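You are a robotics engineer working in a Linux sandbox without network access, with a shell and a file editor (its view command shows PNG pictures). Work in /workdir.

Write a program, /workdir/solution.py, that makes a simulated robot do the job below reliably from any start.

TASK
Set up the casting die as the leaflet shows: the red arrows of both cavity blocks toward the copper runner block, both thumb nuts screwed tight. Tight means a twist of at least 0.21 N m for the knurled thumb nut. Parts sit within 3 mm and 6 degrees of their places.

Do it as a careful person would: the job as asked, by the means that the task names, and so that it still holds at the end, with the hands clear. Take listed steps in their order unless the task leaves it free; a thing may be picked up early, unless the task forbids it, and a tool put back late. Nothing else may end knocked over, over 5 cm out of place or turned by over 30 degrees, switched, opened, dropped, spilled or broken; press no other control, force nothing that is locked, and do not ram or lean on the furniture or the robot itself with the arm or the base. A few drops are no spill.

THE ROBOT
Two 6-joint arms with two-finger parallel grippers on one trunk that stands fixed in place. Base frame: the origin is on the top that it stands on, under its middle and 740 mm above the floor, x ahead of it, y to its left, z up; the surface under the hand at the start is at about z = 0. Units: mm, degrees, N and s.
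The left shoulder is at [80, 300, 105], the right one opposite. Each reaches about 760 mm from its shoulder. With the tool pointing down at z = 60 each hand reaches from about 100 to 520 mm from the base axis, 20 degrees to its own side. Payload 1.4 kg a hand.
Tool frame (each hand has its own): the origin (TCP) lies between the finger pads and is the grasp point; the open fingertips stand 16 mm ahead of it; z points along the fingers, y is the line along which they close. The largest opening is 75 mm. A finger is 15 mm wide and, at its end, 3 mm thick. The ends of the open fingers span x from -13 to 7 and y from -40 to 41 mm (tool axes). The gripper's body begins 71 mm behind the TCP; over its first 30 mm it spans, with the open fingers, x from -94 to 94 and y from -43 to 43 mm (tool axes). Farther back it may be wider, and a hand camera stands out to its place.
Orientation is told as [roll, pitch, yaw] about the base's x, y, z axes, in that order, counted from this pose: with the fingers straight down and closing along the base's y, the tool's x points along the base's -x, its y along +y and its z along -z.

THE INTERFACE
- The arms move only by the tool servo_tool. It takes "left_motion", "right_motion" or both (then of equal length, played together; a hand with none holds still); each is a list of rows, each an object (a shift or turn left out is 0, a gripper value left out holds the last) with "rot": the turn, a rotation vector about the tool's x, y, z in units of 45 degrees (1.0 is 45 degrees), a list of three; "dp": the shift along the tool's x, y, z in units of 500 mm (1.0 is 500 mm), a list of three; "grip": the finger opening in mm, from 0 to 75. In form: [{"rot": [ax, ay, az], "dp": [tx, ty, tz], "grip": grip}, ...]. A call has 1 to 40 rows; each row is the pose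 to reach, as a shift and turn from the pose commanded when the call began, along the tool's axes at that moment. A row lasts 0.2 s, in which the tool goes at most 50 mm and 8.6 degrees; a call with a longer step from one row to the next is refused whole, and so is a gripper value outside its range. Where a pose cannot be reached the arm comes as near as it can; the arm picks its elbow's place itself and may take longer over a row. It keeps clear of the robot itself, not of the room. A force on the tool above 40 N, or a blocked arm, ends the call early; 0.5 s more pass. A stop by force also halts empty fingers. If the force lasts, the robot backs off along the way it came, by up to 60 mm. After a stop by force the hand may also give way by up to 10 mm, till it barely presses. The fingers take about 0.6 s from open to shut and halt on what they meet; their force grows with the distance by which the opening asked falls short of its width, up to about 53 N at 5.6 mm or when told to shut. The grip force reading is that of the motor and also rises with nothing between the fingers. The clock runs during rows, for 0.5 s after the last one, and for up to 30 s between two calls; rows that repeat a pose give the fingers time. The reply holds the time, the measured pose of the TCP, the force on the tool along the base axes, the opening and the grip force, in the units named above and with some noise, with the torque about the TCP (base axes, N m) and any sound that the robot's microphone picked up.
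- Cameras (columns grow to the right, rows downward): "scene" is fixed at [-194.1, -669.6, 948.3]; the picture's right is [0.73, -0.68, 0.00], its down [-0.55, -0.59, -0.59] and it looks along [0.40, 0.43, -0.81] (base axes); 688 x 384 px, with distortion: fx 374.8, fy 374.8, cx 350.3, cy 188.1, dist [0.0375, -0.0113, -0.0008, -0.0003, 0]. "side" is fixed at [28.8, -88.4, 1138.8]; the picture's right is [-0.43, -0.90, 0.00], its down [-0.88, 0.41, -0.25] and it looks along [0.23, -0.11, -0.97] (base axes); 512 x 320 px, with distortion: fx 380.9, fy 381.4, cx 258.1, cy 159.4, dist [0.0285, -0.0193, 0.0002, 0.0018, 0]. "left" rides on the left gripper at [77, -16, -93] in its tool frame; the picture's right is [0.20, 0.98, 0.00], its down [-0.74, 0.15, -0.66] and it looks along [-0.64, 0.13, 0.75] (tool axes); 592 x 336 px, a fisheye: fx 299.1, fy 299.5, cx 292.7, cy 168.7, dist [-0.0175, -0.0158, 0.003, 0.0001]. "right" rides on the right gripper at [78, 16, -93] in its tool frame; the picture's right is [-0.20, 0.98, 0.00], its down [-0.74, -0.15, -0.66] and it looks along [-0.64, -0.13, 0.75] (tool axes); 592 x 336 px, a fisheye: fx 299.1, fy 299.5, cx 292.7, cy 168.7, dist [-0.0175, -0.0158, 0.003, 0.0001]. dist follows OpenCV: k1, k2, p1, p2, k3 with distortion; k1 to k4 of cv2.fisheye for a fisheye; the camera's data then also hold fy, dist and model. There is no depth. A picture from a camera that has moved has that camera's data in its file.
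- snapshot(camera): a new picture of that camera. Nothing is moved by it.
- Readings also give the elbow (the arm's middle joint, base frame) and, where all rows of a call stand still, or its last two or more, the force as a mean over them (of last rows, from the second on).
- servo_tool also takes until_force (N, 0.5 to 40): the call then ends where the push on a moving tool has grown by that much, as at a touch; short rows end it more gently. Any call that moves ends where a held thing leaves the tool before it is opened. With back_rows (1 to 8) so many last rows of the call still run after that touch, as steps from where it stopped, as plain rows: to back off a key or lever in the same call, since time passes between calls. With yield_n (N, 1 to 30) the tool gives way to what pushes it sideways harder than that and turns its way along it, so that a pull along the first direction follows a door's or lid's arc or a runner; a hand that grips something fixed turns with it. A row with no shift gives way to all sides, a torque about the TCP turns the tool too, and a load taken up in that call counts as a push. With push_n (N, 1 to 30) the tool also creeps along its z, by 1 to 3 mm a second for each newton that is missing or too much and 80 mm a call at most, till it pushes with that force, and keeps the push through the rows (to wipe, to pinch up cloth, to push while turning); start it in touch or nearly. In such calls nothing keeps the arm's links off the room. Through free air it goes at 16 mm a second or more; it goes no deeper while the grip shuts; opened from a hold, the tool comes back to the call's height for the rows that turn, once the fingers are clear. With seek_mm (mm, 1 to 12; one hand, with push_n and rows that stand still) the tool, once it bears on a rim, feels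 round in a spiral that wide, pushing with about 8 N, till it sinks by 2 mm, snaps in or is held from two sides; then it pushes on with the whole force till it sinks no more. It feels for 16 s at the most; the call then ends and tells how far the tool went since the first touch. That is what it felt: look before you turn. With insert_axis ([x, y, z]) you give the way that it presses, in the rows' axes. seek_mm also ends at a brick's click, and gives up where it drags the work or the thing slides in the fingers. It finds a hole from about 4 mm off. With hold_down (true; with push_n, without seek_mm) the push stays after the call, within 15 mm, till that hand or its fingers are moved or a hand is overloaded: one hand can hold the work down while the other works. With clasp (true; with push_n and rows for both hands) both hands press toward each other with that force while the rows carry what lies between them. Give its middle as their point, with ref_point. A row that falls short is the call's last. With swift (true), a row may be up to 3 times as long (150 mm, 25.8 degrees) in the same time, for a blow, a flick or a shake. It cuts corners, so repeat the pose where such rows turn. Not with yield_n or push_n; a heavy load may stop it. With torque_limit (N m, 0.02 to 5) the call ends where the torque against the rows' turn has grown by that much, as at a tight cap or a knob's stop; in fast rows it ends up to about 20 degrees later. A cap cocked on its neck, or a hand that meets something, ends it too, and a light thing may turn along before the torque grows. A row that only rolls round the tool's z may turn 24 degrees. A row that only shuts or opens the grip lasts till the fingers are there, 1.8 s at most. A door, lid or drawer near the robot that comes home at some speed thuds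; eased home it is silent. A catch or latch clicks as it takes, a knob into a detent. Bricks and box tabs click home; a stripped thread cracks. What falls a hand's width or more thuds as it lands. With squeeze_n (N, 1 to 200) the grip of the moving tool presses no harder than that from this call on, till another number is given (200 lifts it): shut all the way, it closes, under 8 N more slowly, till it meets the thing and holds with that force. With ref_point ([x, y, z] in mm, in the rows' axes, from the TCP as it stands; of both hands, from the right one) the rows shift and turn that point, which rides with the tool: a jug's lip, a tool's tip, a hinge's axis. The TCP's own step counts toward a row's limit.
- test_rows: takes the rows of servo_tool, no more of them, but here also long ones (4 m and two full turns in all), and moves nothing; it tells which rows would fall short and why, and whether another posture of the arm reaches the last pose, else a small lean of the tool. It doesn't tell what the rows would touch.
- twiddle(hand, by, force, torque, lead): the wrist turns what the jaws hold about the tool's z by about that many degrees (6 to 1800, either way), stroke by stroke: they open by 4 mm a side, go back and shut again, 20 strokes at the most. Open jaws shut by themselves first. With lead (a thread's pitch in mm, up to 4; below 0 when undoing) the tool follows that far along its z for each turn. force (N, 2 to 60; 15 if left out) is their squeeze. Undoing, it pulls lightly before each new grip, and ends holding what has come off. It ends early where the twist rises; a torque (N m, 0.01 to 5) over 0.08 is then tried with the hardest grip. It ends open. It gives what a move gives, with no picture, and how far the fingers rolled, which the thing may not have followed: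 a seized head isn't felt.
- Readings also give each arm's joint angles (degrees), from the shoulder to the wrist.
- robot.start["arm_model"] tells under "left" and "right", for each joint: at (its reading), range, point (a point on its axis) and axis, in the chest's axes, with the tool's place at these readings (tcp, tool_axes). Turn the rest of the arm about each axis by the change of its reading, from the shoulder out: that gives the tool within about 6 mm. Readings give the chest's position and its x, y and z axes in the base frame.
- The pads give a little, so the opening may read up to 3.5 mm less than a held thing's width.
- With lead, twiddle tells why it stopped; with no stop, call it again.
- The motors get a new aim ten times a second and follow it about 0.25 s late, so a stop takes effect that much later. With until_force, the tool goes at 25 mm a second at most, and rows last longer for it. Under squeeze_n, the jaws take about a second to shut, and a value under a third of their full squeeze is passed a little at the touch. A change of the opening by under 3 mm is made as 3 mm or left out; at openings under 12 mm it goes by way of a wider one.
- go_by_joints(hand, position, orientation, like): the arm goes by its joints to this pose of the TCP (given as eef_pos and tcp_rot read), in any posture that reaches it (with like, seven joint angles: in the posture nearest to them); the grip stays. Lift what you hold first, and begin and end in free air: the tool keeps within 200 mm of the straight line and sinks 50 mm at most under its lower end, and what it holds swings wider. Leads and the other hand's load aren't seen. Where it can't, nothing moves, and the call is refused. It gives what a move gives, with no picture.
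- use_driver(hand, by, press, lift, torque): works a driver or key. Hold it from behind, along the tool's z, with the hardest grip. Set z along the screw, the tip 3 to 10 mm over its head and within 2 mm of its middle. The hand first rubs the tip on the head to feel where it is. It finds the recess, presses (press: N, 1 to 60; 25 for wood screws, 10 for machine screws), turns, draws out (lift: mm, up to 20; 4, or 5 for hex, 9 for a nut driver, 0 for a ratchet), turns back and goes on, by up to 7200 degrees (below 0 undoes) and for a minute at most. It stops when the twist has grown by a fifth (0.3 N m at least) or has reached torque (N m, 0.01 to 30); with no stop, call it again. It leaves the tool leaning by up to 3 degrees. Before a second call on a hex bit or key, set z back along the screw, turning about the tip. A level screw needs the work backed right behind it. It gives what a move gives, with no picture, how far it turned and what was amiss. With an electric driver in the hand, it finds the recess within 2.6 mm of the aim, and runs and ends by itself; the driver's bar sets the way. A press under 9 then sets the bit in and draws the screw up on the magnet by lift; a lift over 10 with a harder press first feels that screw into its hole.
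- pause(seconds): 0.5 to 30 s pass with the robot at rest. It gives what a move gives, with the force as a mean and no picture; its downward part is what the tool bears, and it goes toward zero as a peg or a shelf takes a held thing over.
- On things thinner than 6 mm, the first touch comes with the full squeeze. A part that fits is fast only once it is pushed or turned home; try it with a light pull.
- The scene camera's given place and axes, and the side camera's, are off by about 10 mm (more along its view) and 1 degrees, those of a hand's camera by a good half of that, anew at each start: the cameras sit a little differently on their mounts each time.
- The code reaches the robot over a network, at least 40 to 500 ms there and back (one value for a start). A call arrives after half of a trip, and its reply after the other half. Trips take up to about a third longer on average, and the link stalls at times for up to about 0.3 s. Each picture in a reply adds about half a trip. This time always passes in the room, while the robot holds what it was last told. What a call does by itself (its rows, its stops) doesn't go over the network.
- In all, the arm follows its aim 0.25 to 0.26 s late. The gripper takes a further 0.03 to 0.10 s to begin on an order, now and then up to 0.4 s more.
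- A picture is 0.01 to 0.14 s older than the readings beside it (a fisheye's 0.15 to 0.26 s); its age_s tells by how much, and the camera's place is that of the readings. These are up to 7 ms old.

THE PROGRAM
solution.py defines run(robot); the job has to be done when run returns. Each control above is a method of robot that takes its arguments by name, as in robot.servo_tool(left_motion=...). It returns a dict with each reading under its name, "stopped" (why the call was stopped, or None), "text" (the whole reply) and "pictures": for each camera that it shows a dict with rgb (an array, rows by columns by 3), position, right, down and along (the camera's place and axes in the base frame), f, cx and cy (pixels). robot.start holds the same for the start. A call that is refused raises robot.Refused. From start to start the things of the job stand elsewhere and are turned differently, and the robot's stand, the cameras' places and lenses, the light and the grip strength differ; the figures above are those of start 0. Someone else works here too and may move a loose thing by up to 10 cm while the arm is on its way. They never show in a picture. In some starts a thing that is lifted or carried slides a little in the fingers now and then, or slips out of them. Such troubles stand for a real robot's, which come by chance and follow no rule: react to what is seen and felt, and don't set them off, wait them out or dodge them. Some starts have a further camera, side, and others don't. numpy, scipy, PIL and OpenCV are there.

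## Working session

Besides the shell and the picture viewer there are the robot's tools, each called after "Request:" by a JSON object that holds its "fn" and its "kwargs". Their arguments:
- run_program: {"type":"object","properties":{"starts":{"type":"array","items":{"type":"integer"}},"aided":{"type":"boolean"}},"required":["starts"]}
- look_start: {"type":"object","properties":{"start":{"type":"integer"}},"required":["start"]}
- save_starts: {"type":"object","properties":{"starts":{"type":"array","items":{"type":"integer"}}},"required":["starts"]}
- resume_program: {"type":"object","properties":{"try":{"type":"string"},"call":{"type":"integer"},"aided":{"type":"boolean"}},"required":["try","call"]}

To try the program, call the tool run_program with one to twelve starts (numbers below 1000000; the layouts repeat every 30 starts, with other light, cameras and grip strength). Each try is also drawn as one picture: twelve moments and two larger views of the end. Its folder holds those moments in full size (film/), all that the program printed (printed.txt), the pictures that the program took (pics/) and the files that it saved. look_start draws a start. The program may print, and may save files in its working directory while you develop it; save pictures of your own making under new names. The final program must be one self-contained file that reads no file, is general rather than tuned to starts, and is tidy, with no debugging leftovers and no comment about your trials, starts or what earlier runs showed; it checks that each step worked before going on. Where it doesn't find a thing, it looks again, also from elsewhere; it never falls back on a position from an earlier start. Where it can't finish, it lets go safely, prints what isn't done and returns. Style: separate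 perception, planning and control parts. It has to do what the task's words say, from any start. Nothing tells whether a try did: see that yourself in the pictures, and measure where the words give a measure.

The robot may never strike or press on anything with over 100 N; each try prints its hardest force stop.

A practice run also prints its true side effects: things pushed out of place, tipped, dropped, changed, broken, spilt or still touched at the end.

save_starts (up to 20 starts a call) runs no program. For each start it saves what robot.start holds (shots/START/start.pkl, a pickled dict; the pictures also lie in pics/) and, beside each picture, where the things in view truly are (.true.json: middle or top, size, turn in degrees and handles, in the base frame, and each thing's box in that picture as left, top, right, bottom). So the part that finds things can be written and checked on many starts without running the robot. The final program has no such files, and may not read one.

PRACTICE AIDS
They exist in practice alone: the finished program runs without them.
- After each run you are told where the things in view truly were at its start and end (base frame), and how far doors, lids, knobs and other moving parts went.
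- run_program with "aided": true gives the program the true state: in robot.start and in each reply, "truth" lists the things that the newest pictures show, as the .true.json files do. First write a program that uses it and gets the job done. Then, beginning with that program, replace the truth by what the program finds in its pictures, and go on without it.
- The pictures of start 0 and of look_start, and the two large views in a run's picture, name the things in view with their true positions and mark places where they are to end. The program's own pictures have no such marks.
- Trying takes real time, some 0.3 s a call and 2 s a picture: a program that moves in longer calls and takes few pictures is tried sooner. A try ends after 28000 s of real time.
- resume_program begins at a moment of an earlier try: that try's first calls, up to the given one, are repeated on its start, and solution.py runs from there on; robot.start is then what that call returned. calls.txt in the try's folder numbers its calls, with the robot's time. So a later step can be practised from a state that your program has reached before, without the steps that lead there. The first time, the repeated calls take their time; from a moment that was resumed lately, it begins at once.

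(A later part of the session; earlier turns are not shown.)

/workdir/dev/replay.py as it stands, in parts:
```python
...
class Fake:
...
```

```bash
cd /workdir && cat src/68_scout.py src/70_job.py src/20_chain.py
```

```text
# ======================================================================================
# Control: looking round
# ======================================================================================

# Poses to look from, the inner ones first: bearing (outward), radius, height, roll (outward), pitch.
VIEWS = [(-10, 220, 150, 0, 0), (-30, 330, 190, 0, -15), (-30, 200, 145, -60, 0), (-70, 200, 145, -40, 0),
         (0, 200, 145, -110, 0), (0, 200, 145, -60, 0), (0, 200, 145, 110, 0), (15, 200, 145, 60, 0),
         (35, 330, 190, 0, -15), (60, 290, 145, -110, 0), (90, 290, 145, -110, 0), (60, 330, 190, 0, -15),
         (75, 200, 145, 60, 0)]
MORE_VIEWS = [(bearing, radius, 135, roll, pitch) for bearing in (-55, -20, 15, 50, 85)
              for radius, roll, pitch in ((240, 30, 0), (420, -20, -20))]
PARKINGS = [(bearing, 170, 150, 0, 0) for bearing in (45, 30, 15, 0)]


class Scout:
    """Moves the hands' cameras about to find things, and keeps the idle arm out of the way."""

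    def __init__(self, hands, world, eyes, bench):
        self.hands, self.world, self.eyes, self.bench = hands, world, eyes, bench
        self.parked = {side: self.posture(side, PARKINGS[-1]) for side in SIDES}

    def posture(self, side, view):
        bearing, radius, height, roll, pitch = view
        chain, outward = self.world.chains[side], 1 if side == "left" else -1
        return chain.solve(chain.polar(bearing * outward, radius, height, roll * outward, pitch))

    def park(self, side):
        if np.abs(self.hands[side].arm.goal - self.parked[side]).max() > 1:
            self.hands[side].fly(self.parked[side])

    def hand(self, side):
        """A hand to work with, once the other one is parked."""
        self.park(opposite(side))
        return self.hands[side]

    def hampering(self, side, joints, gap):
        """What the robot's guard costs at a posture, with the other arm parked."""
        return self.hand(side).arm.hampering(joints, gap) if self.hands[side].arm.near_itself(joints) else 0.0

    def survey(self):
        """Looks over the whole bench. Close looks at the die then tell each arm's errors, so that small things can be placed."""
        pictures = self.sweep()
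        self.eyes.take_landmarks(pictures, LANDMARKS)
        self.chart(pictures)
        places = [self.world.pose(body)[:3, 3] for kind in LANDMARKS for body in self.world.of_kind(kind)]
        close = [picture for side in SIDES for place in places[:1] for picture in self.look_round(place, side)]
        self.eyes.take_landmarks(close, LANDMARKS)
        for side in SIDES:
            self.eyes.calibrate(side, close + pictures)
        self.world.loosen(4)
        self.read(close + pictures)
        self.chart(close + pictures)
        self.search(LANDMARKS + LOOSE + (PILLAR,))

    def sweep(self):
        """Pictures from all round with both hands, keeping to where the bench has been seen to reach."""
        pictures = []
        for side, hand in self.hands.items():
            hand.arm.jump(self.parked[side])
            hand.sync()
        for side, hand in self.hands.items():
            for view in VIEWS:
                joints = self.posture(side, view)
                if Space(self.world, self.bench, side).room_along([hand.arm.goal, joints, joints], OPEN, None, 15) > 15:
                    hand.check(hand.arm.travel([joints]))
                    pictures.append(hand.picture())
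                    self.bench.take(pictures[-1], self.eyes)
            self.park(side)
        return pictures

    def chart(self, pictures):
        """Maps the bench afresh and chooses where the arms wait."""
        self.bench.forget()
        for picture in pictures:
            self.eyes.enter(picture)
            self.bench.take(picture, self.eyes)
        self.bench.find_clutter(self.world)
        self.sync()
        for side in SIDES:
            space = Space(self.world, self.bench, side)
            self.parked[side] = max((self.posture(side, view) for view in PARKINGS), key=lambda joints: space.room(joints, OPEN)[0])

    def sync(self):
        for hand in self.hands.values():
            hand.sync()

    def follow(self, pictures, bodies=None):
        for picture in pictures:
            self.eyes.enter(picture)
            picture.shown = self.eyes.follow(picture, self.world.bodies if bodies is None else bodies)
        self.sync()

    def read(self, pictures, strays=(), near=None, fallen=False):
        """Finds in these pictures what is missing, and returns it. The kinds `strays` may lie in any way."""
        world, eyes = self.world, self.eyes
        self.follow(pictures)
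        known = list(world.bodies)
        eyes.take_landmarks(pictures, world.missing(LANDMARKS))
        eyes.take_pillars(pictures)
        for kind in world.missing(strays) if fallen else []:
            eyes.take_stray(pictures, kind, near)
        eyes.take_loose(pictures, world.missing(LOOSE))
        for kind in world.missing(strays) if not fallen else []:
            eyes.take_stray(pictures, kind, near)
        found = [body for body in world.bodies if body not in known]
        self.follow(pictures, found)
        return found

    def visit(self, side, postures):
        """The pictures from those of these postures that can be reached."""
        pictures, hand = [], self.hand(side)
        for joints in postures:
            if joints is not None and min(Space(self.world, self.bench, side).room(joints, OPEN)) > 15:
                corners = not hand.arm.hampering(joints, OPEN) and hand.way_to(joints, OPEN)
                if corners:
                    hand.fly(joints, OPEN, corners)
                    pictures.append(hand.picture())
        return pictures

    def look_round(self, point, side=None):
        """Pictures of a place from three sides."""
        side = side or min(SIDES, key=lambda side: abs(self.world.chains[side].radius(point) - 280))
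        chain, postures = self.world.chains[side], []
        space = Space(self.world, self.bench, side, parked=self.parked)
        for roll in (-75, 0, 75):
            options = (chain.solve(chain.polar(chain.bearing(point), max(chain.radius(point) - back, 190), height, roll * share, pitch))
                       for back, height, share, pitch in itertools.product((0, 70, 150), (115, 150), (1, 0.4), (0, -20)))
            postures.append(next((joints for joints in options if joints is not None and min(space.room(joints, OPEN)) > 15), None))
        return self.visit(side, postures)

    def search(self, kinds, near=None, fallen=False):
        """Looks for the missing things of these kinds: round a place, at the plate, and then all over the bench."""
        world = self.world
        places = [] if near is None else [near]
        places += [world.middle(plate) for plate in world.of_kind(PLATE) if not plate.fitted]
        for place in places:
            if world.missing(kinds):
                self.read(self.look_round(place), kinds, place, fallen)
        sides = sorted(SIDES, key=lambda side: world.chains[side].radius(places[0]) if places else 0)
        for views, side in itertools.product((MORE_VIEWS, VIEWS), sides):
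            if world.missing(kinds):
                for body in self.read(self.visit(side, [self.posture(side, view) for view in views]), kinds, None, fallen):
                    self.look_closer(body, fallen)

    def look_closer(self, body, fallen):
        """Finds a loose body afresh from near by, where it shows better how it lies."""
        place = self.world.middle(body)
        pictures = self.look_round(place) if body.kind in LOOSE or toppled(self.world.pose(body)) else []
        if len(pictures) > 1:
            self.world.lose(body)
            self.read(pictures, [body.kind], place, fallen)

    def refind(self, body):
        """Looks for a body that is no longer followed. If it turns up just where it was, it is hard to see."""
        place, known = apply(body.origin, body.kind.middle), list(self.world.bodies)
        self.search([body.kind], place, body.fallen)
        for found in self.world.of_kind(body.kind):
            if found not in known:
                unmoved = length(self.world.middle(found) - place) < 6
                found.fallen, found.trust = body.fallen or unmoved, min(body.trust * 1.25, 1.6) if unmoved else 1.0
# ======================================================================================
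# The job
# ======================================================================================

MOST_TROUBLES = 7


class Job:
    def __init__(self, robot):
        arms = {side: Arm(robot, side) for side in SIDES}
        first = robot.start["pictures"]
        mounts = {side: inverse(arm.reading) @ camera_pose(first[side]) for side, arm in arms.items()}
        self.world = World({side: arm.chain for side, arm in arms.items()}, mounts)
        eyes, bench = Eyes(self.world), Bench()
        self.hands = {side: Hand(arm, self.world, eyes, bench) for side, arm in arms.items()}
        self.scout = Scout(self.hands, self.world, eyes, bench)
        self.planner = Planner(self.world, bench, self.scout.parked, self.scout.hampering)
        self.steps = leaflet()
        self.nuts = {}
        for side, arm in arms.items():
            eyes.find_fingers(Picture(first[side], side, (arm.joints, np.zeros(6)), arm.gap))

    def do(self):
        self.scout.survey()
        self.work()

    def work(self):
        for seats in self.steps:
            self.persist(self.fill, seats)
        first, second = self.steps[-1]
        for seat, action in ((second, Screwing.snug), (first, Screwing.snug), (first, Screwing.tighten),
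                             (second, Screwing.tighten), (first, Screwing.tighten)):
            self.persist(self.screw, seat, action)

    def persist(self, action, *arguments):
        """Does a step; after a trouble it puts things in order and goes on."""
        trouble = None
        for _ in range(MOST_TROUBLES):
            try:
                if trouble:
                    self.recover(trouble)
                return action(*arguments)
            except Stuck:
                raise
            except Trouble as caught:
                print(f"Trouble: {caught}")
                trouble = caught
        raise trouble

    def recover(self, trouble):
        if trouble.lost in self.world.bodies:
            self.world.lose(trouble.lost)
        for die in self.world.of_kind(BOLSTER):
            self.world.shake(die, 5 * JOSTLED)
        self.free_hands()
        if trouble.lost:
            self.scout.refind(trouble.lost)

    def free_hands(self):
        """Draws the hands up out of the work and sets down what they hold."""
        for hand in self.hands.values():
            hand.back_off()
        for side, hand in self.hands.items():
            if hand.load:
                self.put_down(self.planner.set_down(hand.load, side))

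    def put_down(self, move):
        if not self.scout.hand(move.side).put_down(move):
            move.body.fallen = True
            self.world.lose(move.body)
            self.scout.refind(move.body)

    def loose(self, kind):
        """The bodies of a kind that are not fitted yet; they are looked for if there are none."""
        if all(body.fitted for body in self.world.of_kind(kind)):
            self.scout.search([kind])
        bodies = [body for body in self.world.of_kind(kind) if not body.fitted]
        if not bodies:
            raise Stuck(f"no {kind.name} is found")
        return bodies

    def fill(self, seats):
        """Fills the seats of one step of the leaflet."""
        self.loose(BOLSTER)
        for _ in range(12):
            free = [seat for seat in seats if not seat.body]
            if not free:
                return
            self.leave_nuts()
            move = self.planner.next_move(self.loose(free[0].kind), free)
            try:
                self.carry_out(move, seats)
            except Trouble as trouble:
                for joints in move.postures if not trouble.lost else ():
                    self.planner.note(move.side, joints, 2.0)
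                raise
        raise Trouble(f"the {seats[0].kind.name} doesn't get to its place")

    def carry_out(self, move, seats):
        hand = self.scout.hand(move.side)
        hand.take(move)
        for seat in seats:
            if seat.body is move.body:
                seat.body, move.body.fitted = None, False
        if not move.seat:
            return self.put_down(move)
        fitting = Fitting(hand, move)
        fitting.insert()
        if move.body.kind is NUT:
            fitting.let_go()
            self.nuts[move.seat] = Screwing(hand, move.seat)
            self.persist(self.screw, move.seat, Screwing.run_down)
        elif not fitting.leave():
            self.confirm(move.seat)

    def confirm(self, seat):
        """Looks at a seat from other sides; a part that isn't seen there counts as lost."""
        body = seat.body
        pictures = self.scout.look_round(self.world.pose(body)[:3, 3])
        self.scout.follow(pictures)
        verdicts = [picture.shown[body] for picture in pictures if body in picture.shown]
        if verdicts and not any(verdicts):
            seat.body = None
            raise Trouble(f"the {body.kind.name} isn't in its seat", body)

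    def screw(self, seat, action):
        screwing = self.nuts[seat]
        if not screwing.at_nut:
            self.leave_nuts()
            self.scout.hand(screwing.hand.side)
            screwing.reach()
        action(screwing)

    def leave_nuts(self):
        for screwing in self.nuts.values():
            screwing.leave()

    def undone(self):
        left = [f"{seat.kind.name} not in place" for seats in self.steps for seat in seats if not seat.body]
        tight = sum(screwing.twist >= TIGHT for screwing in self.nuts.values())
        return left + ["thumb nut not tight"] * (NUT.count - tight)

    def withdraw(self):
        self.free_hands()
        for side in SIDES:
            self.scout.park(side)


def run(robot):
    job = Job(robot)
    for action in (job.do, job.withdraw):
        try:
            action()
        except Trouble as trouble:
            print(f"Stopped: {trouble}")
    print("Not done: " + ", ".join(job.undone()) if job.undone() else "The die is set up.")
# ======================================================================================
# Models: the arm
# ======================================================================================

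MOVING_JOINTS = [0, 1, 3, 4, 5, 6]


class Chain:
    """An arm's nominal kinematics."""

    def __init__(self, start, side):
        model = start["arm_model"][side]
        chest = np.array([0.0, 0.0, start["chest position"][2]])
        self.rest = np.array(model["at"])[MOVING_JOINTS]
        self.limits = np.array(model["range"])[MOVING_JOINTS]
        self.points = np.array(model["point"])[MOVING_JOINTS] + chest
        axes = np.array(model["axis"])[MOVING_JOINTS]
        self.axes = axes / np.linalg.norm(axes, axis=1, keepdims=True)
        self.tool = from_axes(model["tcp"] + chest, model["tool_axes"])
        self.foot = np.append(self.points[0, :2], 0.0)
        self.screws = np.hstack([np.cross(self.points, self.axes), self.axes])
        self.generators = np.zeros((6, 4, 4))
        for generator, screw in zip(self.generators, self.screws):
            generator[:3, :3], generator[:3, 3] = skew(screw[3:]), screw[:3]
        self.squares = self.generators @ self.generators

    def links(self, joints):
        """How far each link is displaced from where it is at the rest angles."""
        angles = ((joints - self.rest) * RAD)[:, None, None]
        steps = np.eye(4) + np.sin(angles) * self.generators + (1 - np.cos(angles)) * self.squares
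        return np.array(list(itertools.accumulate(steps, np.matmul)))

    def pose(self, joints):
        return self.links(joints)[-1] @ self.tool

    def forward(self, joints):
        """The tool's pose, and the twist that a degree of each joint gives it (base frame)."""
        links = self.links(joints)
        axes = np.einsum("jab,jb->ja", links[:, :3, :3], self.axes)
        x, y, z = (np.einsum("jab,jb->ja", links[:, :3, :3], self.points) + links[:, :3, 3]).T
        u, v, w = axes.T
        moments = np.array([y * w - z * v, z * u - x * w, x * v - y * u])
        return links[-1] @ self.tool, np.vstack([moments * RAD, axes.T])

    def spine(self, joints):
        """Points along the links from the shoulder to the wrist."""
        links = self.links(joints)
        knots = (np.einsum("jab,jb->ja", links[:, :3, :3], self.points) + links[:, :3, 3])[1:]
        return np.vstack([np.linspace(a, b, count) for a, b, count in zip(knots, knots[1:], (7, 7, 3, 2))])

    def slack(self, joints):
        """How far the joints are from their limits."""
        return min((joints - self.limits[:, 0]).min(), (self.limits[:, 1] - joints).min())

    def bearing(self, point):
        return np.arctan2(point[1] - self.foot[1], point[0] - self.foot[0]) / RAD

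    def radius(self, point):
        return length(point[:2] - self.foot[:2])

    def guess(self, target):
        bearing = self.bearing(target[:3, 3])
        roll = wrap(yaw_of(target @ turn(z=90)) - 90 - bearing)
        reach = self.radius(target[:3, 3]) - 250
        return np.array([bearing * self.axes[0, 2], 10 + reach / 5, 105 - reach / 4, 65, 90, roll * self.axes[5, 2]])

    def solve(self, target, seed=None, forward=None, margin=4.0):
        """The joint angles that bring the tool to `target`, or None."""
        joints = self.guess(target) if seed is None else np.array(seed, float)
        weights = np.array([1, 1, 1, 3, 3, 3.0])
        for _ in range(25):
            pose, twists = (forward or self.forward)(joints)
            error = to_twist(inverse(pose) @ target) * weights
            if np.abs(error).max() < 0.01:
                return joints if self.slack(joints) > margin else None
            jacobian = adjoint(inverse(pose)) @ twists * weights[:, None]
            step = np.linalg.solve(jacobian.T @ jacobian + 0.002 * np.eye(6), jacobian.T @ error)
            joints = joints + step * min(1.0, 30 / np.abs(step).max())
        return None

    def steps(self, start, end, stride=36.0):
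        """The straight way between two postures, in steps of at most `stride` and a sixth of that in degrees."""
        poses = [self.pose(joints) for joints in np.linspace(start, end, 5)]
        twists = np.array([to_twist(inverse(a) @ b) for a, b in zip(poses, poses[1:])])
        pace = 4 * max(np.linalg.norm(twists[:, :3], axis=1).max(), 6 * np.linalg.norm(twists[:, 3:], axis=1).max())
        return np.linspace(start, end, 2 + int(pace / stride))[1:]

    def polar(self, bearing, radius, height, roll=0.0, pitch=0.0):
        """A tool pose told from the arm's foot."""
        return shift(*(self.foot[:2] + radius * heading(bearing)), height) @ tool_attitude(bearing + roll, pitch)
```

```bash
cd /workdir && cat dev/dbg.py dev/rec.py t58.py t65.py && grep -n "SHORT\|TROUBLE\|STOPPED" runs/043_start70/trace.txt | head -40
```

```text
def _wrap(cls,name,after):
    f=getattr(cls,name)
    def g(s,*a,**k):
        r=f(s,*a,**k);after(s,r,*a,**k);return r
    setattr(cls,name,g)
def _n(): return _R[0].base+len(_R[0].log)
def _fl(x): return '['+' '.join(f'{v:.1f}' for v in x)+']'
_cur=[None]
def _look(s,r,*b):
    if b: draw(s,str(_n()),b)
    L(' ',_n(),'look',sum(r.values()),'/',len(r),' '.join(_ms.get(k,'-') for k in b),'MISS' if b and not r.get(b[0]) else '',_fl(_cur[0].offset()) if _cur[0] else '',f'gap {s.arm.gap} w {s.arm.weight:.1f}')
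_ms={}
def _m(s,r,p,b): _ms[b]=f'{r.support:.2f}/{r.seen:.2f}' if r else '-'
_wrap(Eyes,'match',_m)
_hl=Hand.look
def _pre(s,*b):
    f=io.BytesIO();_P(f).dump((0,(s.world,s.side,s.arm.posture,s.arm.gap,b)));open(f'ck_look{_n()+1}.pkl','wb').write(_zl.compress(f.getvalue(),1))
    return _hl(s,*b)
import io,re
Hand.look=_pre
_wrap(Hand,'look',_look)
def _ease(s,r,*a,**k):
    if _cur[0] and 'push' in k: L('   ',_n(),'stage',_fl(_cur[0].offset()),_fl(s.arm.force))
_wrap(Hand,'ease',_ease)
def _init(s,r,*a): _cur[0]=s
_wrap(Fitting,'__init__',_init)
_take=Hand.take
def _t(s,m):
    _cur[0]=None;L(_n(),'TAKE',m.body.kind.name,m.side,'pitch',round(180-tilt_of(m.grasp)),'tilt',round(tilt_of(s.world.pose(m.body))),'ASKEW'*bool(m.askew),'cost',round(m.cost,1),round(m.strain,1),'seat' if m.seat else 'relay',_fl(s.world.pose(m.body)[:3,3]));_take(s,m)
Hand.take=_t
_wrap(Fitting,'attempt',lambda s,r,st:L('  attempt',r,_fl(st[0].lean)))
def L(*a):
    with open('trace.txt','a') as f: print(*a,file=f)
_job=[None]
def _hook(cls,name):
    f=getattr(cls,name)
    def g(s,*a,**k):
        _job[0]=s;s.planner.known={};save(s,str(_n()));return f(s,*a,**k)
    setattr(cls,name,g)
_hook(Job,'loose')
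_rc=Job.recover
def _recover(s,t):
    _cur[0]=None;L(_n(),'TROUBLE',t);print('  at',_n());s.planner.known={};save((s,t),'t'+str(_n()));return _rc(s,t)
Job.recover=_recover
_wrap(Screwing,'turn',lambda s,r,p:L('   ',_n(),'turn',len(p),r and round(r,2),'h',round(s.height,1),s.arm.torque[2],s.arm.squeeze))
_wrap(Screwing,'__init__',lambda *a:_cur.__setitem__(0,None))
_wrap(Screwing,'tighten',lambda s,r:L(_n(),'TIGHT',round(s.twist,2)))
_wrap(Hand,'put_down',lambda s,r,m:L(' ',_n(),'PUT',bool(r),_fl(m.goal[:3,3]),round(tilt_of(m.goal))))
def _found(s,r,p,strays=(),near=None,fallen=False):
    if strays: L(' ',_n(),'READ',len(p),fallen,[(b.kind.name,_fl(s.world.middle(b)),round(tilt_of(s.world.pose(b)))) for b in r])
_wrap(Scout,'read',_found)
_rf=Scout.refind
def _refind(s,b):
    _cur[0]=None;save((_job[0],b),'r'+str(_n()));return _rf(s,b)
Scout.refind=_refind
_call=Arm.call
def _c(s,*a,**k):
    _call(s,*a,**k)
    if s.reply['stopped']: L(' ',_n(),'STOPPED',s.reply['stopped'])
    m=re.search(r'out of reach.*?\((.*?)\)',s.reply['text'])
    if m: L(' ',_n(),'SHORT',m[1][:90])
    for l in s.reply['text'].split('\n'):
        if re.search('sound|heard|thud|click',l): L(' ',_n(),'SOUND',l[:90])
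Arm.call=_c
import pickle as _pk, time as _tm, traceback as _tb, zlib as _zl, io as _io
np.set_printoptions(precision=2,suppress=True,linewidth=200)
class _Rec:
    def __init__(s,robot):
        s._r=robot;s.start=robot.start;s.Refused=robot.Refused;s.log=[];s.base=0
    def __getattr__(s,name):
        f=getattr(s._r,name)
        def g(**kw):
            try: o=f(**kw)
            except s.Refused as e:
                s.log.append((name,kw,str(e)));raise
            c=dict(o);c['pictures']={k:{a:(b if a!='rgb' else cv2.imencode('.png',b)[1]) for a,b in p.items()} for k,p in o.get('pictures',{}).items()}
            s.log.append((name,kw,c));return o
        return g
_R=[None]
class _P(_pk.Pickler):
    def persistent_id(s,o):
        if isinstance(o,_Rec): return ('robot',0)
        if isinstance(o,Picture): return ('none',0)
        if isinstance(o,Kind): return ('g',[k for k,v in globals().items() if v is o and k.isupper()][0])
        if isinstance(o,type) and globals().get(o.__name__) is o and o.__module__==Kind.__module__: return ('g',o.__name__)
class _U(_pk.Unpickler):
    def persistent_load(s,p): return _R[0] if p[0]=='robot' else None if p[0]=='none' else globals()[p[1]]
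def save(obj,name):
    n=_R[0].base+len(_R[0].log) if _R[0] else 0
    with open(f'ck_{name}.pkl','wb') as f: _P(f).dump((n,obj))
    return n
def restore(path):
    d=open(path,'rb').read();n,obj=_U(_io.BytesIO(d if d[0]==128 else _zl.decompress(d))).load()
    if _R[0]: _R[0].base=n
    return obj
def draw(hand,name,bodies,scale=2):
    p=hand.last;im=cv2.resize(p.rgb[...,::-1].astype(np.uint8),None,fx=scale,fy=scale,interpolation=cv2.INTER_CUBIC)
    for b in bodies:
        v=hand.world.view(hand.side,b)[0]
        if v[2,3]<10: continue
        for u in Edges(p,b.kind.shape,v,hand.eyes.blockers(p,v,b.kind,b)).pixels: cv2.circle(im,tuple(np.round(((u+.5)*scale-.5)*16).astype(int).tolist()),14,(0,255,0),-1,cv2.LINE_AA,4)
    cv2.imwrite(f'my_{name}.png',im)
_run=globals().get('run')
def run(robot):
    r=_R[0]=_Rec(robot);t=_tm.process_time()
    try: _run(r)
    except Exception: _tb.print_exc()
    finally:
        _pk.dump((robot.start,r.log),open('log.pkl','wb'));print('cpu',round(_tm.process_time()-t),'calls',r.base+len(r.log))
from dev.replay import *
np.set_printoptions(precision=1,suppress=True,linewidth=220)
for run,a,b,side in [a.split(':') for a in sys.argv[1:]]:
    r=Fake(run)
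    for i in range(int(a)-1,int(b)):
        name,kw,o=r.log[i]
        if isinstance(o,str) or name in ('test_rows','snapshot'): print(i+1,name,str(o)[:30]);continue
        rows=kw.get('left_motion') or kw.get('right_motion') or []
        print(i+1,name,len(rows),o[side+'_eef_pos'],o[side+'_tcp_rot'],np.array(o[side+'_joint angles'])[MOVING_JOINTS],o[side+'_contact_force'],o[side+'_ft_torque'],o[side+'_finger_gap'])
from dev.replay import *
np.set_printoptions(precision=1,suppress=True,linewidth=220)
for run,a,b,side in [a.split(':') for a in sys.argv[1:]]:
    r=Fake(run);print('==',run)
    for i in range(int(a)-1,int(b)):
        name,kw,o=r.log[i-r.first];rows=kw.get('left_motion') or kw.get('right_motion') or []
        if isinstance(o,str): print(i+1,name,o[:200])
        elif name=='test_rows': print(i+1,'test',len(rows),rows[0].get('grip'),o['text'][:330].replace('\n',' | '))
        elif name=='snapshot': print(i+1,'snap')
        else: print(i+1,name,len(rows),o[side+'_eef_pos'],np.array(o[side+'_joint angles'])[MOVING_JOINTS],o[side+'_finger_gap'])
25:  310 SHORT row 9: the arm would meet the other arm; short by 6.0 mm and 2.0 degrees
26:310 TROUBLE the left arm fell short of a pose
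27:  311 SHORT row 1: the arm would meet the other arm; short by 6.0 mm and 2.0 degrees
28:311 TROUBLE the left arm fell short of a pose
29:  312 SHORT row 1: the arm would meet the other arm; short by 6.0 mm and 2.0 degrees
30:312 TROUBLE the left arm fell short of a pose
31:  313 SHORT row 1: the arm would meet the other arm; short by 6.0 mm and 2.0 degrees
32:313 TROUBLE the left arm fell short of a pose
33:  314 SHORT row 1: the arm would meet the other arm; short by 5.0 mm and 2.0 degrees
34:314 TROUBLE the left arm fell short of a pose
35:  315 SHORT row 1: the arm would meet the other arm; short by 6.0 mm and 2.0 degrees
36:315 TROUBLE the left arm fell short of a pose
37:  316 SHORT row 1: the arm would meet the other arm; short by 6.0 mm and 2.0 degrees
38:  317 SHORT row 1: the arm would meet the other arm; short by 6.0 mm and 2.0 degrees
```

```bash
cd /workdir && grep -n "SHORT\|TROUBLE\|STOPPED\|TAKE" runs/043_start94/trace.txt | cut -c1-420 | tail -32
```

```text
4:265 TAKE copper runner block right pitch 20 tilt 0  cost 8.2 3.7 seat [186.8 175.2 -0.1]
19:467 TAKE cavity block right pitch 20 tilt 0  cost 11.4 6.8 seat [323.1 126.5 -0.1]
33:518 TAKE cavity block right pitch 20 tilt 0  cost 11.5 6.6 seat [398.3 -681.1 0.0]
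50:837 TAKE slot core right pitch 0 tilt 0  cost 9.6 7.2 seat [191.0 -62.7 0.2]
63:899 TAKE slot core right pitch 10 tilt 0  cost 13.6 8.1 seat [112.0 -157.2 0.1]
77:1136 TAKE cover block right pitch 0 tilt 0  cost 7.7 3.9 seat [242.5 29.4 0.0]
89:1179 TAKE cover block right pitch 0 tilt 0  cost 8.9 4.0 seat [147.1 -436.1 -0.0]
101:1243 TAKE guide pillar right pitch 0 tilt 0  cost 5.1 2.5 seat [286.7 -568.6 3.5]
115:1285 TAKE guide pillar right pitch 0 tilt 0  cost 5.0 2.9 seat [236.8 -568.6 3.5]
130:1357 TAKE clamp plate right pitch 0 tilt 0  cost 7.6 3.6 seat [438.3 -173.5 0.1]
147:1446 TAKE sprue bush right pitch 0 tilt 0  cost 8.9 5.4 seat [399.1 -518.4 0.0]
162:1490 TAKE pouring cone right pitch 60 tilt 61  cost 14.4 5.4 relay [49.2 211.0 7.8]
164:1493 TROUBLE the pouring cone isn't where it was
166:1539 TAKE pouring cone right pitch 60 tilt 62  cost 14.2 5.4 relay [49.0 209.6 8.9]
168:1541 TROUBLE the pouring cone isn't where it was
170:1562 TAKE pouring cone right pitch 60 tilt 62  cost 14.1 5.4 relay [47.7 207.8 11.4]
172:1564 TROUBLE the pouring cone isn't where it was
174:1584 TAKE pouring cone right pitch 60 tilt 62  cost 14.3 5.4 relay [49.0 210.7 8.0]
176:  1587 SHORT row 1: the arm would meet the robot's body; short by 14.0 mm and 3.0 degrees
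177:1587 TROUBLE the right arm fell short of a pose
178:  1588 SHORT row 1: the arm would meet the robot's body; short by 9.0 mm and 2.0 degrees
179:1588 TROUBLE the right arm fell short of a pose
180:  1589 SHORT row 1: the arm would meet the robot's body; short by 9.0 mm and 2.0 degrees
181:1589 TROUBLE the right arm fell short of a pose
182:  1590 SHORT row 1: the arm would meet the robot's body; short by 10.0 mm and 2.0 degrees
183:  1591 SHORT row 1: the arm would meet the robot's body; short by 9.0 mm and 2.0 degrees
```

```bash
cd /workdir && export OMP_NUM_THREADS=1 && python3 t65.py 043_start94:1580:1590:right 043_start70:304:313:left | cut -c1-420; python3 - <<'E'
from dev.replay import *
r=Fake('043_start94')
print(r.log[1586][2]['text'][:1500])
print(r.log[1586][1]['right_motion'][:3])
E
```

```text
== 043_start94
1580 snap
1581 test 18 None every row is in reach
1582 test 21 None every row is in reach
1583 test 21 None every row is in reach
1584 servo_tool 21 [177.1, -418.0, 148.6] [-45.1 -12.9 110.6  82.7  90.2   0.2] 61.7
1585 servo_tool 40 [75.1, 208.7, 84.6] [81.3 47.9 48.2 71.5 83.3 75.1] 61.7
1586 snap
1587 servo_tool 22 [75.1, 208.8, 84.7] [81.3 47.9 48.1 71.5 83.3 75.1] 61.7
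1588 servo_tool 20 [75.1, 208.9, 84.7] [81.3 47.9 48.1 71.5 83.2 75.1] 61.7
1589 servo_tool 20 [75.1, 209.0, 84.7] [81.3 48.  48.1 71.5 83.2 75.1] 61.7
1590 servo_tool 20 [75.1, 209.1, 84.7] [81.3 48.  48.  71.5 83.2 75.1] 61.7
== 043_start70
304 servo_tool 9 [184.7, -155.3, 68.3] [ 86.4  34.7  78.6  55.3 109.2 -90.3] 27.8
305 servo_tool 10 [191.6, -149.1, 64.6] [ 85.6  34.6  79.6  55.3 109.6 -90.5] 27.8
306 servo_tool 14 [182.3, -155.2, 67.3] [ 87.8  34.5  80.5  53.1 112.7 -89.1] 27.8
307 servo_tool 10 [183.8, -144.2, 62.3] [ 87.7  34.5  81.5  54.8 113.3 -89. ] 27.8
308 servo_tool 31 [183.0, -149.1, 61.1] [ 88.1  42.3  68.6  67.5 114.  -88.8] 27.8
309 servo_tool 9 [182.7, -156.0, 73.9] [ 88.2  42.6  65.2  69.5 114.1 -89.2] 27.8
310 servo_tool 31 [182.7, -156.3, 85.8] [ 88.7  44.7  59.6  75.1 115.8 -89. ] 27.8
311 servo_tool 20 [182.8, -156.2, 86.0] [ 88.7  45.   59.   75.7 115.9 -88.7] 27.8
312 servo_tool 20 [182.5, -156.4, 86.1] [ 88.7  45.   59.   75.7 115.9 -88.7] 27.8
313 servo_tool 20 [182.4, -156.4, 86.1] [ 88.7  45.1  58.9  75.7 115.9 -88.7] 27.8
time_s: 1941.9
left_eef_pos: [178.9, 420.5, 150.9]
left_tcp_rot: [0.4, -0.3, 45.5]
left_contact_force: [1.8, 0.9, 1.6]
left_ft_torque: [0.03, -0.01, 0.07]
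left_finger_gap: 75.0
left_finger_force: 0.1
left_joint angles: [-45.1, -12.8, 0.0, 110.0, 82.5, 90.4, 0.5]
left_elbow: [33.0, 273.1, 361.9]
right_eef_pos: [75.1, 208.8, 84.7]
right_tcp_rot: [13.8, 3.2, 7.3]
right_contact_force: [-1.1, -8.2, -1.9]
right_ft_torque: [-0.07, -0.01, 0.02]
right_finger_gap: 61.7
right_finger_force: 0.0
right_joint angles: [81.3, 47.9, 0.0, 48.1, 71.5, 83.3, 75.1]
right_elbow: [92.9, -85.9, 282.2]
right hand out of reach, approached as far as the arm can: row 1 (row 1: the arm would meet the robot's body; short by 14.0 mm and 3.0 degrees)
right joints allow a turn about the tool's z of: [0.0, -20.0]
chest position: [0.0, 0.1, 104.9]
chest axes: [[1.0, 0.0, 0.0], [0.0, 1.0, 0.0], [0.0, 0.0, 1.0]]
[{'dp': [-0.0003929137358103389, -0.009764183533277446, 0.025140064156746654], 'rot': [0.06139336836755301, -0.03393547535738741, 0.013599226943580359]}, {'dp': [-0.016342155177312436, -0.002475906494140986, -0.021109353069066968], 'rot': [-0.03431899665575898, 0.009436377121699993, -0.02195754142468945]}, {'dp': [-0.003519732261960229, -0.003961867088319479, 0.03693283498534876], 'rot': [0.059588143888080765, -0.0341575015629973, 0.013842169553809083]}]
```

```bash
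cd /workdir && export OMP_NUM_THREADS=1 && python3 - <<'E'
from dev.replay import *
import collections,re
c=collections.Counter();ex={}
for run in ('043_start62','043_start83','043_start70','043_start60'):
    r=Fake(run)
    for name,kw,o in r.log:
        if name=='test_rows' and not isinstance(o,str):
            n=len(kw.get('left_motion') or kw.get('right_motion'))
            k=(n>1,re.sub(r'-?[\d.]+','#',o['text'])[:400])
            c[k]+=1;ex[k]=(n,o['text'])
for k,v in c.most_common(16): print(v,ex[k][0],ex[k][1][:520].replace('\n',' | '));print()
E
grep -n "TAKE\|TROUBLE" runs/043_start62/trace.txt | tail -16 | cut -c1-200;grep -n "TAKE\|TROUBLE" runs/043_start83/trace.txt | tail -16 | cut -c1-200
```

```text
4359 1 every row is in reach

483 14 every row is in reach

340 1 right hand would fall short: row 1 (row 1: the arm would meet the robot's body; short by 371.0 mm and 122.0 degrees; another posture of the arm reaches the last pose)

311 1 left hand would fall short: row 1 (row 1: the arm would meet the robot's body; short by 247.0 mm and 122.0 degrees; another posture of the arm reaches the last pose)

193 1 left hand would fall short: row 1 (row 1: joint 4 at its end (1 is at the shoulder); short by 254.0 mm and 128.0 degrees; another posture of the arm reaches the last pose)

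105 1 right hand would fall short: row 1 (row 1: joint 6 at its end (1 is at the shoulder); short by 148.0 mm and 124.0 degrees; another posture of the arm reaches the last pose)

55 38 right hand would fall short: row 34, 35, 36, 37, 38 (row 34: the arm would meet the robot's body; short by 12.0 mm and 2.0 degrees; no clear posture reaches the last pose from here; it does with the tool turned by [15.0, 2.0, 0.0] degrees about the base axes)

18 40 right hand would fall short: row 37, 38, 39, 40 (row 37: the arm would meet the robot's body; short by 4.0 mm and 1.0 degrees; no clear posture reaches the last pose from here)

16 1 left hand would fall short: row 1 (row 1: joint 4, 6 at its end (1 is at the shoulder); short by 265.0 mm and 97.0 degrees; another posture of the arm reaches the last pose)

14 25 right hand would fall short: row 2, 4, 6, 8, 10, 12, 14, 16, 18, 20, 22, 24, 25 (row 2: the arm would meet the robot's body; short by 6.0 mm and 2.0 degrees; no clear posture reaches the last pose from here; it does with the tool turned by [12.0, -9.0, -4.0] degrees about the base axes)

10 1 right hand would fall short: row 1 (row 1: the arm would meet the robot's body; short by 9.0 mm and 5.0 degrees; no clear posture reaches the last pose from here; it does with the tool turned by [-11.0, -4.0, -9.0] degrees about the base axes)

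9 1 right hand would fall short: row 1 (row 1: joint 4, 6 at its end (1 is at the shoulder); short by 360.0 mm and 118.0 degrees; another posture of the arm reaches the last pose)

9 25 right hand would fall short: row 4, 5, 6, 7, 8, 9, 10, 11, 12, 13, 14, 15, 16, 17, 18, 19, 20, 21, 22, 23, 24, 25 (row 4: the arm would meet the robot's body; short by 5.0 mm and 0.0 degrees; no clear posture reaches the last pose from here; it does with the tool turned by [12.0, -8.0, -5.0] degrees about the base axes)

8 1 left hand would fall short: row 1 (row 1: the arm would meet the robot's body; short by 9.0 mm and 1.0 degrees; no clear posture reaches the last pose from here; it does with the tool turned by [-12.0, 4.0, -8.0] degrees about the base axes)

8 25 right hand would fall short: row 3, 4, 5, 6, 7, 8, 9, 10, 11, 12, 13, 14, 15, 16, 17, 18, 19, 20, 21, 22, 23, 24, 25 (row 3: the arm would meet the robot's body; short by 5.0 mm and 0.0 degrees; no clear posture reaches the last pose from here; it does with the tool turned by [12.0, -9.0, -4.0] degrees about the base axes)

7 23 right hand would fall short: row 4, 6 (row 4: the arm would meet the robot's body; short by 3.0 mm and 1.0 degrees; another posture of the arm reaches the last pose)

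69:2142 TAKE slot core right pitch 0 tilt 0  cost 10.6 7.6 seat [484.6 -332.3 0.1]
89:2198 TAKE slot core right pitch 0 tilt 0  cost 10.6 7.8 seat [274.0 49.0 0.3]
106:2378 TAKE cover block right pitch 0 tilt 0  cost 8.6 4.0 seat [100.5 -142.1 0.0]
109:2392 TROUBLE the right arm would meet the robot itself
110:2415 TAKE cover block right pitch 0 tilt 0  cost 9.2 4.1 seat [449.6 -461.5 0.0]
122:2442 TAKE cover block right pitch 10 tilt 0  cost 9.9 4.4 seat [100.6 -141.9 0.1]
125:2457 TROUBLE the right arm would meet the robot itself
126:2473 TAKE cover block right pitch 10 tilt 0  cost 10.1 4.4 seat [101.0 -141.4 0.1]
129:2486 TROUBLE the right arm would meet the robot itself
130:2502 TAKE cover block right pitch 0 tilt 0  cost 10.8 4.2 seat [101.2 -141.7 0.1]
133:2516 TROUBLE the right arm would meet the robot itself
134:2523 TAKE cover block right pitch 20 tilt 0  cost 11.0 4.9 seat [101.0 -141.2 0.1]
136:2526 TROUBLE the right arm fell short of a pose
137:2532 TAKE cover block right pitch 20 tilt 0  cost 11.0 4.8 seat [101.0 -141.2 0.1]
140:2545 TROUBLE the right arm would meet the robot itself
141:2560 TAKE cover block right pitch 30 tilt 0  cost 12.1 5.4 seat [100.1 -142.1 0.1]
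84:1151 TAKE slot core left pitch 30 tilt 0  cost 19.0 3.7 relay [-27.6 89.8 0.1]
93:1198 TAKE slot core left pitch 0 tilt 0  cost 9.5 7.7 seat [268.2 192.3 0.0]
107:1326 TAKE cover block left pitch 0 tilt 0  cost 6.9 4.1 seat [327.4 275.7 0.1]
119:1386 TAKE cover block right pitch 10 tilt 0  cost 10.1 4.5 seat [-36.7 -365.0 -0.0]
122:1400 TROUBLE the right arm would meet the robot itself
123:1402 TAKE cover block right pitch 0 tilt 0  cost 13.8 4.1 seat [-36.5 -364.9 -0.0]
124:1433 TROUBLE there is no free way for the right arm
125:1436 TAKE cover block right pitch 10 tilt 0  cost 14.1 6.5 seat [-36.5 -364.9 -0.0]
128:1448 TROUBLE the right arm would meet the robot itself
129:1450 TAKE cover block right pitch 0 tilt 0  cost 18.0 6.1 seat [-36.6 -364.2 -0.0]
130:1481 TROUBLE there is no free way for the right arm
131:1666 TAKE cover block right pitch 20 tilt 0  cost 17.1 3.0 relay [-36.6 -364.2 -0.0]
134:1679 TROUBLE the right arm would meet the robot itself
135:1681 TAKE cover block right pitch 30 tilt 0  cost 18.3 4.4 relay [-36.4 -364.4 0.0]
138:1694 TROUBLE the right arm would meet the robot itself
139:1696 TAKE cover block right pitch 20 tilt 0  cost 19.6 3.4 relay [-36.5 -364.8 0.0]
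```

```bash
cd /workdir && cat src/00_head.py ed.py res.sh && cat src/38_eyes.py
```

```text
"""Sets up the casting die as the leaflet shows, with two soft-jointed arms and their hand cameras.

The file has these parts:
  geometry    poses and twists
  models      the shapes of the parts and of the hand, the arm's kinematics
  perception  finding things in pictures; one filter that holds their places and the arms' errors
  planning    grasps, free paths and places to put a part down
  control     moving the arms in spite of their friction, gripping, fitting and screwing
  job         the leaflet's steps, each one checked

Units are mm, degrees and N. Poses are 4 x 4 matrices; a twist is a shift and a rotation vector.
"""
import contextlib
import itertools
from dataclasses import dataclass, replace
from functools import cached_property, lru_cache, partial

import cv2
import numpy as np
from scipy.spatial import ConvexHull
from scipy.spatial.distance import cdist
from scipy.spatial.transform import Rotation


class Trouble(Exception):
    """A step did not go as planned; `lost` is a body whose place is no longer known."""

    def __init__(self, message, lost=None):
        super().__init__(message)
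        self.lost = lost


class Stuck(Trouble):
    """A trouble that another try would not mend."""
import os;os.chdir('/workdir')
import glob
def F(k): return glob.glob(f'src/{k}*')[0] if not os.path.exists(k) else k
def sub(f,a,b):
    f=F(f);s=open(f).read();assert a in s,(f,a);open(f,'w').write(s.replace(a,b))
def between(f,a,b,new):
    f=F(f);s=open(f).read();i=s.index(a);j=s.index(b,i+1) if b else len(s);open(f,'w').write(s[:i]+new+s[j:])
#!/bin/bash
# res.sh run ck [devfile]
echo "CK='$(ls -d /workdir/runs/$1*)/ck_$2.pkl'" > /workdir/dev/ck.py
cd /workdir && python3 build.py dev/ck.py ${3:-dev/x4r.py} dev/rec.py dev/dbg.py
# ======================================================================================
# Perception: keeping the world up to date
# ======================================================================================


def backed(sightings):
    """Each sighting with its score raised by the best two that agree with it from other pictures."""
    for sighting in sightings:
        others = sorted((other.score for other in sightings
                         if other.kind is sighting.kind and other.rest == sighting.rest and other.picture is not sighting.picture
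                         and length(other.middle - sighting.middle) < 9), reverse=True)
        yield sighting, sighting.score + 0.25 * sum(others[:2])


class Eyes:
    """Reads pictures into the world."""

    def __init__(self, world):
        self.world = world

    def enter(self, picture):
        """Sets the world to the picture's posture and blinds the pixels that the fingers cover."""
        world, side = self.world, picture.side
        world.set_posture(side, *picture.posture)
        view = world.view(side, world.fingers[side])[0]
        fingers = picture.silhouette(finger_shape(picture.gap, inverse(view)[:3, 3]), view)
        picture.blind = (cv2.dilate(fingers, np.ones((5, 5))) | picture.rim) > 0
        picture.grey = (cv2.erode(fingers, np.ones((9, 9))) > picture.rim)

    def find_fingers(self, picture):
        """Learns from the fingers' outlines how the camera sits on the hand."""
        world, side = self.world, picture.side
        world.set_posture(side, *picture.posture)
        picture.blind = picture.rim > 0
        picture.blind[285:] = True
        view, covariance = world.expect(side, world.fingers[side])
        shape = finger_shape(picture.gap, inverse(view)[:3, 3])
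        shape.solids = []
        start = view
        for scale in (1.0, 0.2):
            start = start @ from_twist(Edges(picture, shape, start, ()).search(covariance * scale, 45))
        world.absorb(side, world.fingers[side], match_shape(picture, shape, view, covariance, start=start))

    def blockers(self, picture, view, kind, body=None):
        """The followed bodies that may hide a part of a thing, with their poses in the camera's frame."""
        camera = inverse(self.world.camera(picture.side)[0])
        middle, found = apply(view, kind.middle), []
        for other in self.world.bodies:
            other_view = camera @ self.world.pose(other)
            centre = apply(other_view, other.kind.middle)
            share = np.clip(centre @ middle / (middle @ middle), 0, 1)
            if other is not body and length(centre - share * middle) < (length(kind.size) + length(other.kind.size)) / 2:
                found.append((other.kind.shape, other_view))
        return found

    def match(self, picture, body):
        """Matches a body where it is expected, and farther round if that fits badly; None if it hardly shows."""
        best = None
        for leeway in (0, 0.9):
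            view, covariance = self.world.expect(picture.side, body, leeway)
            middle = apply(view, body.kind.middle)
            if middle[2] < 0.3 * length(middle) or length(middle) > 520:
                return None
            match = match_shape(picture, body.kind.shape, view, covariance, self.blockers(picture, view, body.kind, body))
            if match and (match.seen > 0.3 or match.count > 40) and (not best or match.support > best.support + 0.08):
                best = match
            if not best or best.support > 0.66:
                break
        return best

    def follow(self, picture, bodies):
        """Takes in where the picture shows these bodies. Returns whether it does, for each that it ought to show."""
        shown = {}
        for body in bodies:
            match = self.match(picture, body)
            if match:
                shown[body] = (match.support * body.trust > body.kind.least_support
                               and self.world.absorb(picture.side, body, match))
                if shown[body] and body.kind is CAVITY and body.parent is None and tilt_of(self.world.pose(body)) < 20:
                    self.read_arrows(picture, body)
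        return shown

    def covered(self, picture, bodies):
        """The pixels of these bodies, with a margin."""
        camera, mask = inverse(self.world.camera(picture.side)[0]), np.zeros_like(picture.rim)
        for body in bodies:
            view = camera @ self.world.pose(body)
            if view[2, 3] > 0.3 * length(view[:3, 3]):
                mask |= picture.silhouette(body.kind.shape, view)
        return cv2.dilate(mask, np.ones((5, 5))) > 0

    def sight(self, picture, kinds, fallen=False, widest=3.5, deviation=ON_BENCH):
        """Everything in the picture that may be a thing of these kinds."""
        world, sightings = self.world, []
        camera, colours = world.camera(picture.side)[0], picture.colours(picture.grey)
        taken = self.covered(picture, [body for body in world.bodies if body.kind not in LANDMARKS])
        colours = {name: mask & ~taken for name, mask in colours.items()}
        for kind in kinds:
            for patch, rest in itertools.product(patches(colours[kind.colour]), kind.rests[:None if fallen else kind.usual]):
                floor = self.floor_under(picture, camera, patch, kind)
                score, pose = place_outline(picture, camera, colours, patch, kind, rest, floor, widest) or (0, None)
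                for pose in kind.lookalikes(rest, pose) if score else []:
                    view, covariance = world.expect_at(picture.side, kind, pose, deviation)
                    match = match_shape(picture, kind.shape, view, covariance, within=4 if kind in LANDMARKS else 2)
                    if match:
                        sightings.append(Sighting(kind, rest, pose, score * match.support, picture, match, deviation))
        return sightings

    def floor_under(self, picture, camera, patch, kind):
        """The height of what a thing lies on: the bench or one of the big things."""
        floor = 0.0
        for body in self.world.bodies if kind not in LANDMARKS else []:
            if body.kind in LANDMARKS:
                pose = self.world.pose(body)
                top = pose[2, 3] + body.kind.size[2]
                spot = on_level(camera, picture.rays(patch[:, 0].mean(axis=0)), top + min(kind.size) * 0.6)
                if np.all(np.abs(apply(inverse(pose), (*spot, top))[:2]) < np.array(body.kind.size[:2]) / 2):
                    floor = max(floor, top)
        return floor

    def take_landmarks(self, pictures, kinds):
        """Starts following the big things, best sightings first; they also reveal the arms' errors."""
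        world, sightings = self.world, []
        for picture in pictures if kinds else []:
            self.enter(picture)
            sightings += self.sight(picture, kinds)
        for sighting in sorted(sightings, key=lambda sighting: -sighting.match.support * sighting.match.seen):
            if sighting.match.support > 0.58 and sighting.match.seen > 0.5:
                self.enter(sighting.picture)
                self.confirm((world.of_kind(sighting.kind) or [world.add(sighting.kind, sighting.pose)])[0], sighting)

    def confirm(self, body, sighting):
        """Takes a sighting in as one of this body, which may be followed half a turn round."""
        match = sighting.match
        if (inverse(sighting.pose) @ self.world.pose(body))[0, 0] < 0:
            flip = adjoint(turn(z=180))
            match = replace(match, view=match.view @ turn(z=180), information=flip.T @ match.information @ flip,
                            pull=flip.T @ match.pull)
        self.world.absorb(sighting.picture.side, body, match)

    def adopt(self, sighting):
        """Starts following what was sighted."""
        self.enter(sighting.picture)
        body = self.world.add(sighting.kind, sighting.pose, None, sighting.deviation)
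        self.confirm(body, sighting)
        return body

    def calibrate(self, side, pictures):
        """Lays the big things on their colours in all of an arm's pictures at once, however wrong its readings are."""
        world, scenes = self.world, []
        slots = slice(world.errors[side]["offset"].start, world.errors[side]["base"].stop)
        for picture in (picture for picture in pictures if picture.side == side):
            self.enter(picture)
            colours = picture.colours(picture.grey)
            for body in world.bodies:
                view, slopes = world.view(side, body)
                if body.kind in LANDMARKS and length(view[:3, 3]) < 520 and view[2, 3] > 0.3 * length(view[:3, 3]):
                    scenes.append((picture, body, view, slopes[:, slots], colours[body.kind.colour]))

        def merit(guesses):
            return sum(colour_fit(picture, body.kind, view, guesses @ slopes.T, mask)
                       for picture, body, view, slopes, mask in scenes) / len(scenes) ** 0.5

        if not scenes:
            return
        guess, matches = narrow_down([merit] * 8, world.covariance[slots, slots]), []
        for picture, body, view, slopes, _ in scenes:
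            self.enter(picture)
            view = view @ from_twist(slopes @ guess)
            blockers = self.blockers(picture, view, body.kind, body)
            matches.append((match_shape(picture, body.kind.shape, view, world.expect(side, body)[1], blockers, within=4),
                            picture, body))
        for match, picture, body in sorted((each for each in matches if each[0]), key=lambda each: -each[0].support):
            if match.support > 0.55 and match.seen > 0.3:
                self.enter(picture)
                world.absorb(side, body, match)

    def sight_all(self, pictures, kinds, **manner):
        """The sightings in these pictures with their backing, the best first."""
        sightings = []
        for picture in pictures if kinds else []:
            self.enter(picture)
            sightings += [sighting for sighting in self.sight(picture, kinds, **manner) if self.vacant(sighting)]
        return sorted(backed(sightings), key=lambda pair: -pair[1])

    def take_loose(self, pictures, kinds):
        """Adds the missing bodies of these kinds that the pictures show best."""
        for sighting, backing in self.sight_all(pictures, kinds):
            if backing > 0.42 and self.world.missing([sighting.kind]) and self.vacant(sighting):
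                self.adopt(sighting)

    def take_stray(self, pictures, kind, near=None):
        """Adds a missing body, however it lies; the rival sightings are each tried against all pictures."""
        verdicts = []
        for manner, credit in (({}, 1.0), ({"widest": 60}, 1.0), ({"deviation": ASLANT}, 0.8)):
            rivals = []
            for sighting, _ in self.sight_all(pictures, [kind], fallen=True, **manner):
                if (len(rivals) < 12 and sighting.score > 0.12 and not any(map(sighting.resembles, rivals))
                        and (near is None or length((sighting.middle - near)[:2]) < 150)):
                    rivals.append(sighting)
            for rival in rivals:
                evidence, support = self.trial(rival, pictures)
                if evidence > 12 and support > kind.least_support + 0.08:
                    verdicts.append((evidence * credit, rival))
        return self.adopt(max(verdicts, key=lambda verdict: verdict[0])[1]) if verdicts else None

    def trial(self, sighting, pictures):
        """How much speaks for a sighting in the pictures taken nearest to it, and its mean support there."""
        def distance(picture):
            return length(self.world.chains[picture.side].pose(picture.posture[0])[:3, 3] - sighting.middle)

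        evidence, worth = 0.0, 1e-9
        with self.world.supposing():
            body = self.adopt(sighting)
            for picture in sorted(pictures, key=distance)[:4]:
                self.enter(picture)
                match = self.match(picture, body)
                if match:
                    fits = match.support > 0.3 and self.world.absorb(picture.side, body, match)
                    evidence, worth = evidence + match.worth * min(match.support, 1 if fits else 0.3), worth + match.worth
        return (evidence - 0.3 * worth) * (1.0 if any(sighting.rest) else 1.08), evidence / worth

    def vacant(self, sighting):
        """Whether neither the robot nor a followed body is where this thing was sighted."""
        middle, world = sighting.middle, self.world
        if length(middle[:2]) < 55 or any(chain.radius(middle) < 55 for chain in world.chains.values()):
            return False
        for body in world.bodies:
            outside = np.abs(apply(inverse(world.pose(body)), middle) - body.kind.middle) - np.array(body.kind.size) / 2
            if outside.max() < min(sighting.kind.size) * 0.3:
                return False
        return True

    def take_pillars(self, pictures):
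        """Looks into each hole of the stand for the pillars that are still missing."""
        world = self.world
        for stand in world.of_kind(STAND) if world.missing([PILLAR]) else []:
            spots = [world.pose(stand) @ shift(x, 0, STAND_FLOOR) for x in STAND_HOLES]
            supports = [[] for _ in spots]
            for picture in pictures:
                self.enter(picture)
                view, covariance = world.expect(picture.side, stand)
                for x, support in zip(STAND_HOLES, supports):
                    spot = shift(x, 0, STAND_FLOOR)
                    carry = adjoint(inverse(spot))
                    doubt = carry @ covariance @ carry.T + doubt_about(PILLAR, spot, IN_STAND)
                    match = match_shape(picture, PILLAR.shape, view @ spot, doubt, [(STAND.shape, view)])
                    if match and match.seen > 0.5 and length(match.view[:3, 3]) < 420:
                        support.append(match.support)
            scores = [np.sum(support) / (len(support) + 0.3) for support in supports]
            for index in np.argsort(scores)[::-1]:
                taken = any(length((world.pose(body) - spots[index])[:3, 3]) < 20 for body in world.of_kind(PILLAR))
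                if scores[index] > 0.24 and not taken and world.missing([PILLAR]):
                    world.add(PILLAR, spots[index], stand, IN_STAND)

    def read_arrows(self, picture, body):
        """Votes on which end of a cavity block its red arrows are at, and turns its frame to them."""
        view = self.world.view(picture.side, body)[0]
        redness = cv2.GaussianBlur(np.log((picture.rgb[..., 0] + 6) / (picture.rgb[..., 1] + 6)), (0, 0), 1.0)
        top = CAVITY.shape.points * (0.8, 0.8, 0) + (0, 0, CAVITY.size[2])
        plain = np.median(picture.lookup(redness, picture.project(apply(view, top))))
        for end in (1, -1):
            pixels = picture.project(apply(view, ARROW_SPOTS * (end, 1, 1)))
            red = (picture.lookup(redness, pixels) - plain > 0.15)[picture.shows(pixels)]
            body.arrow_votes += end * (2 * red.sum() - len(red))
        if body.arrow_votes < 0:
            self.world.flip(body)
            body.arrow_votes *= -1
```

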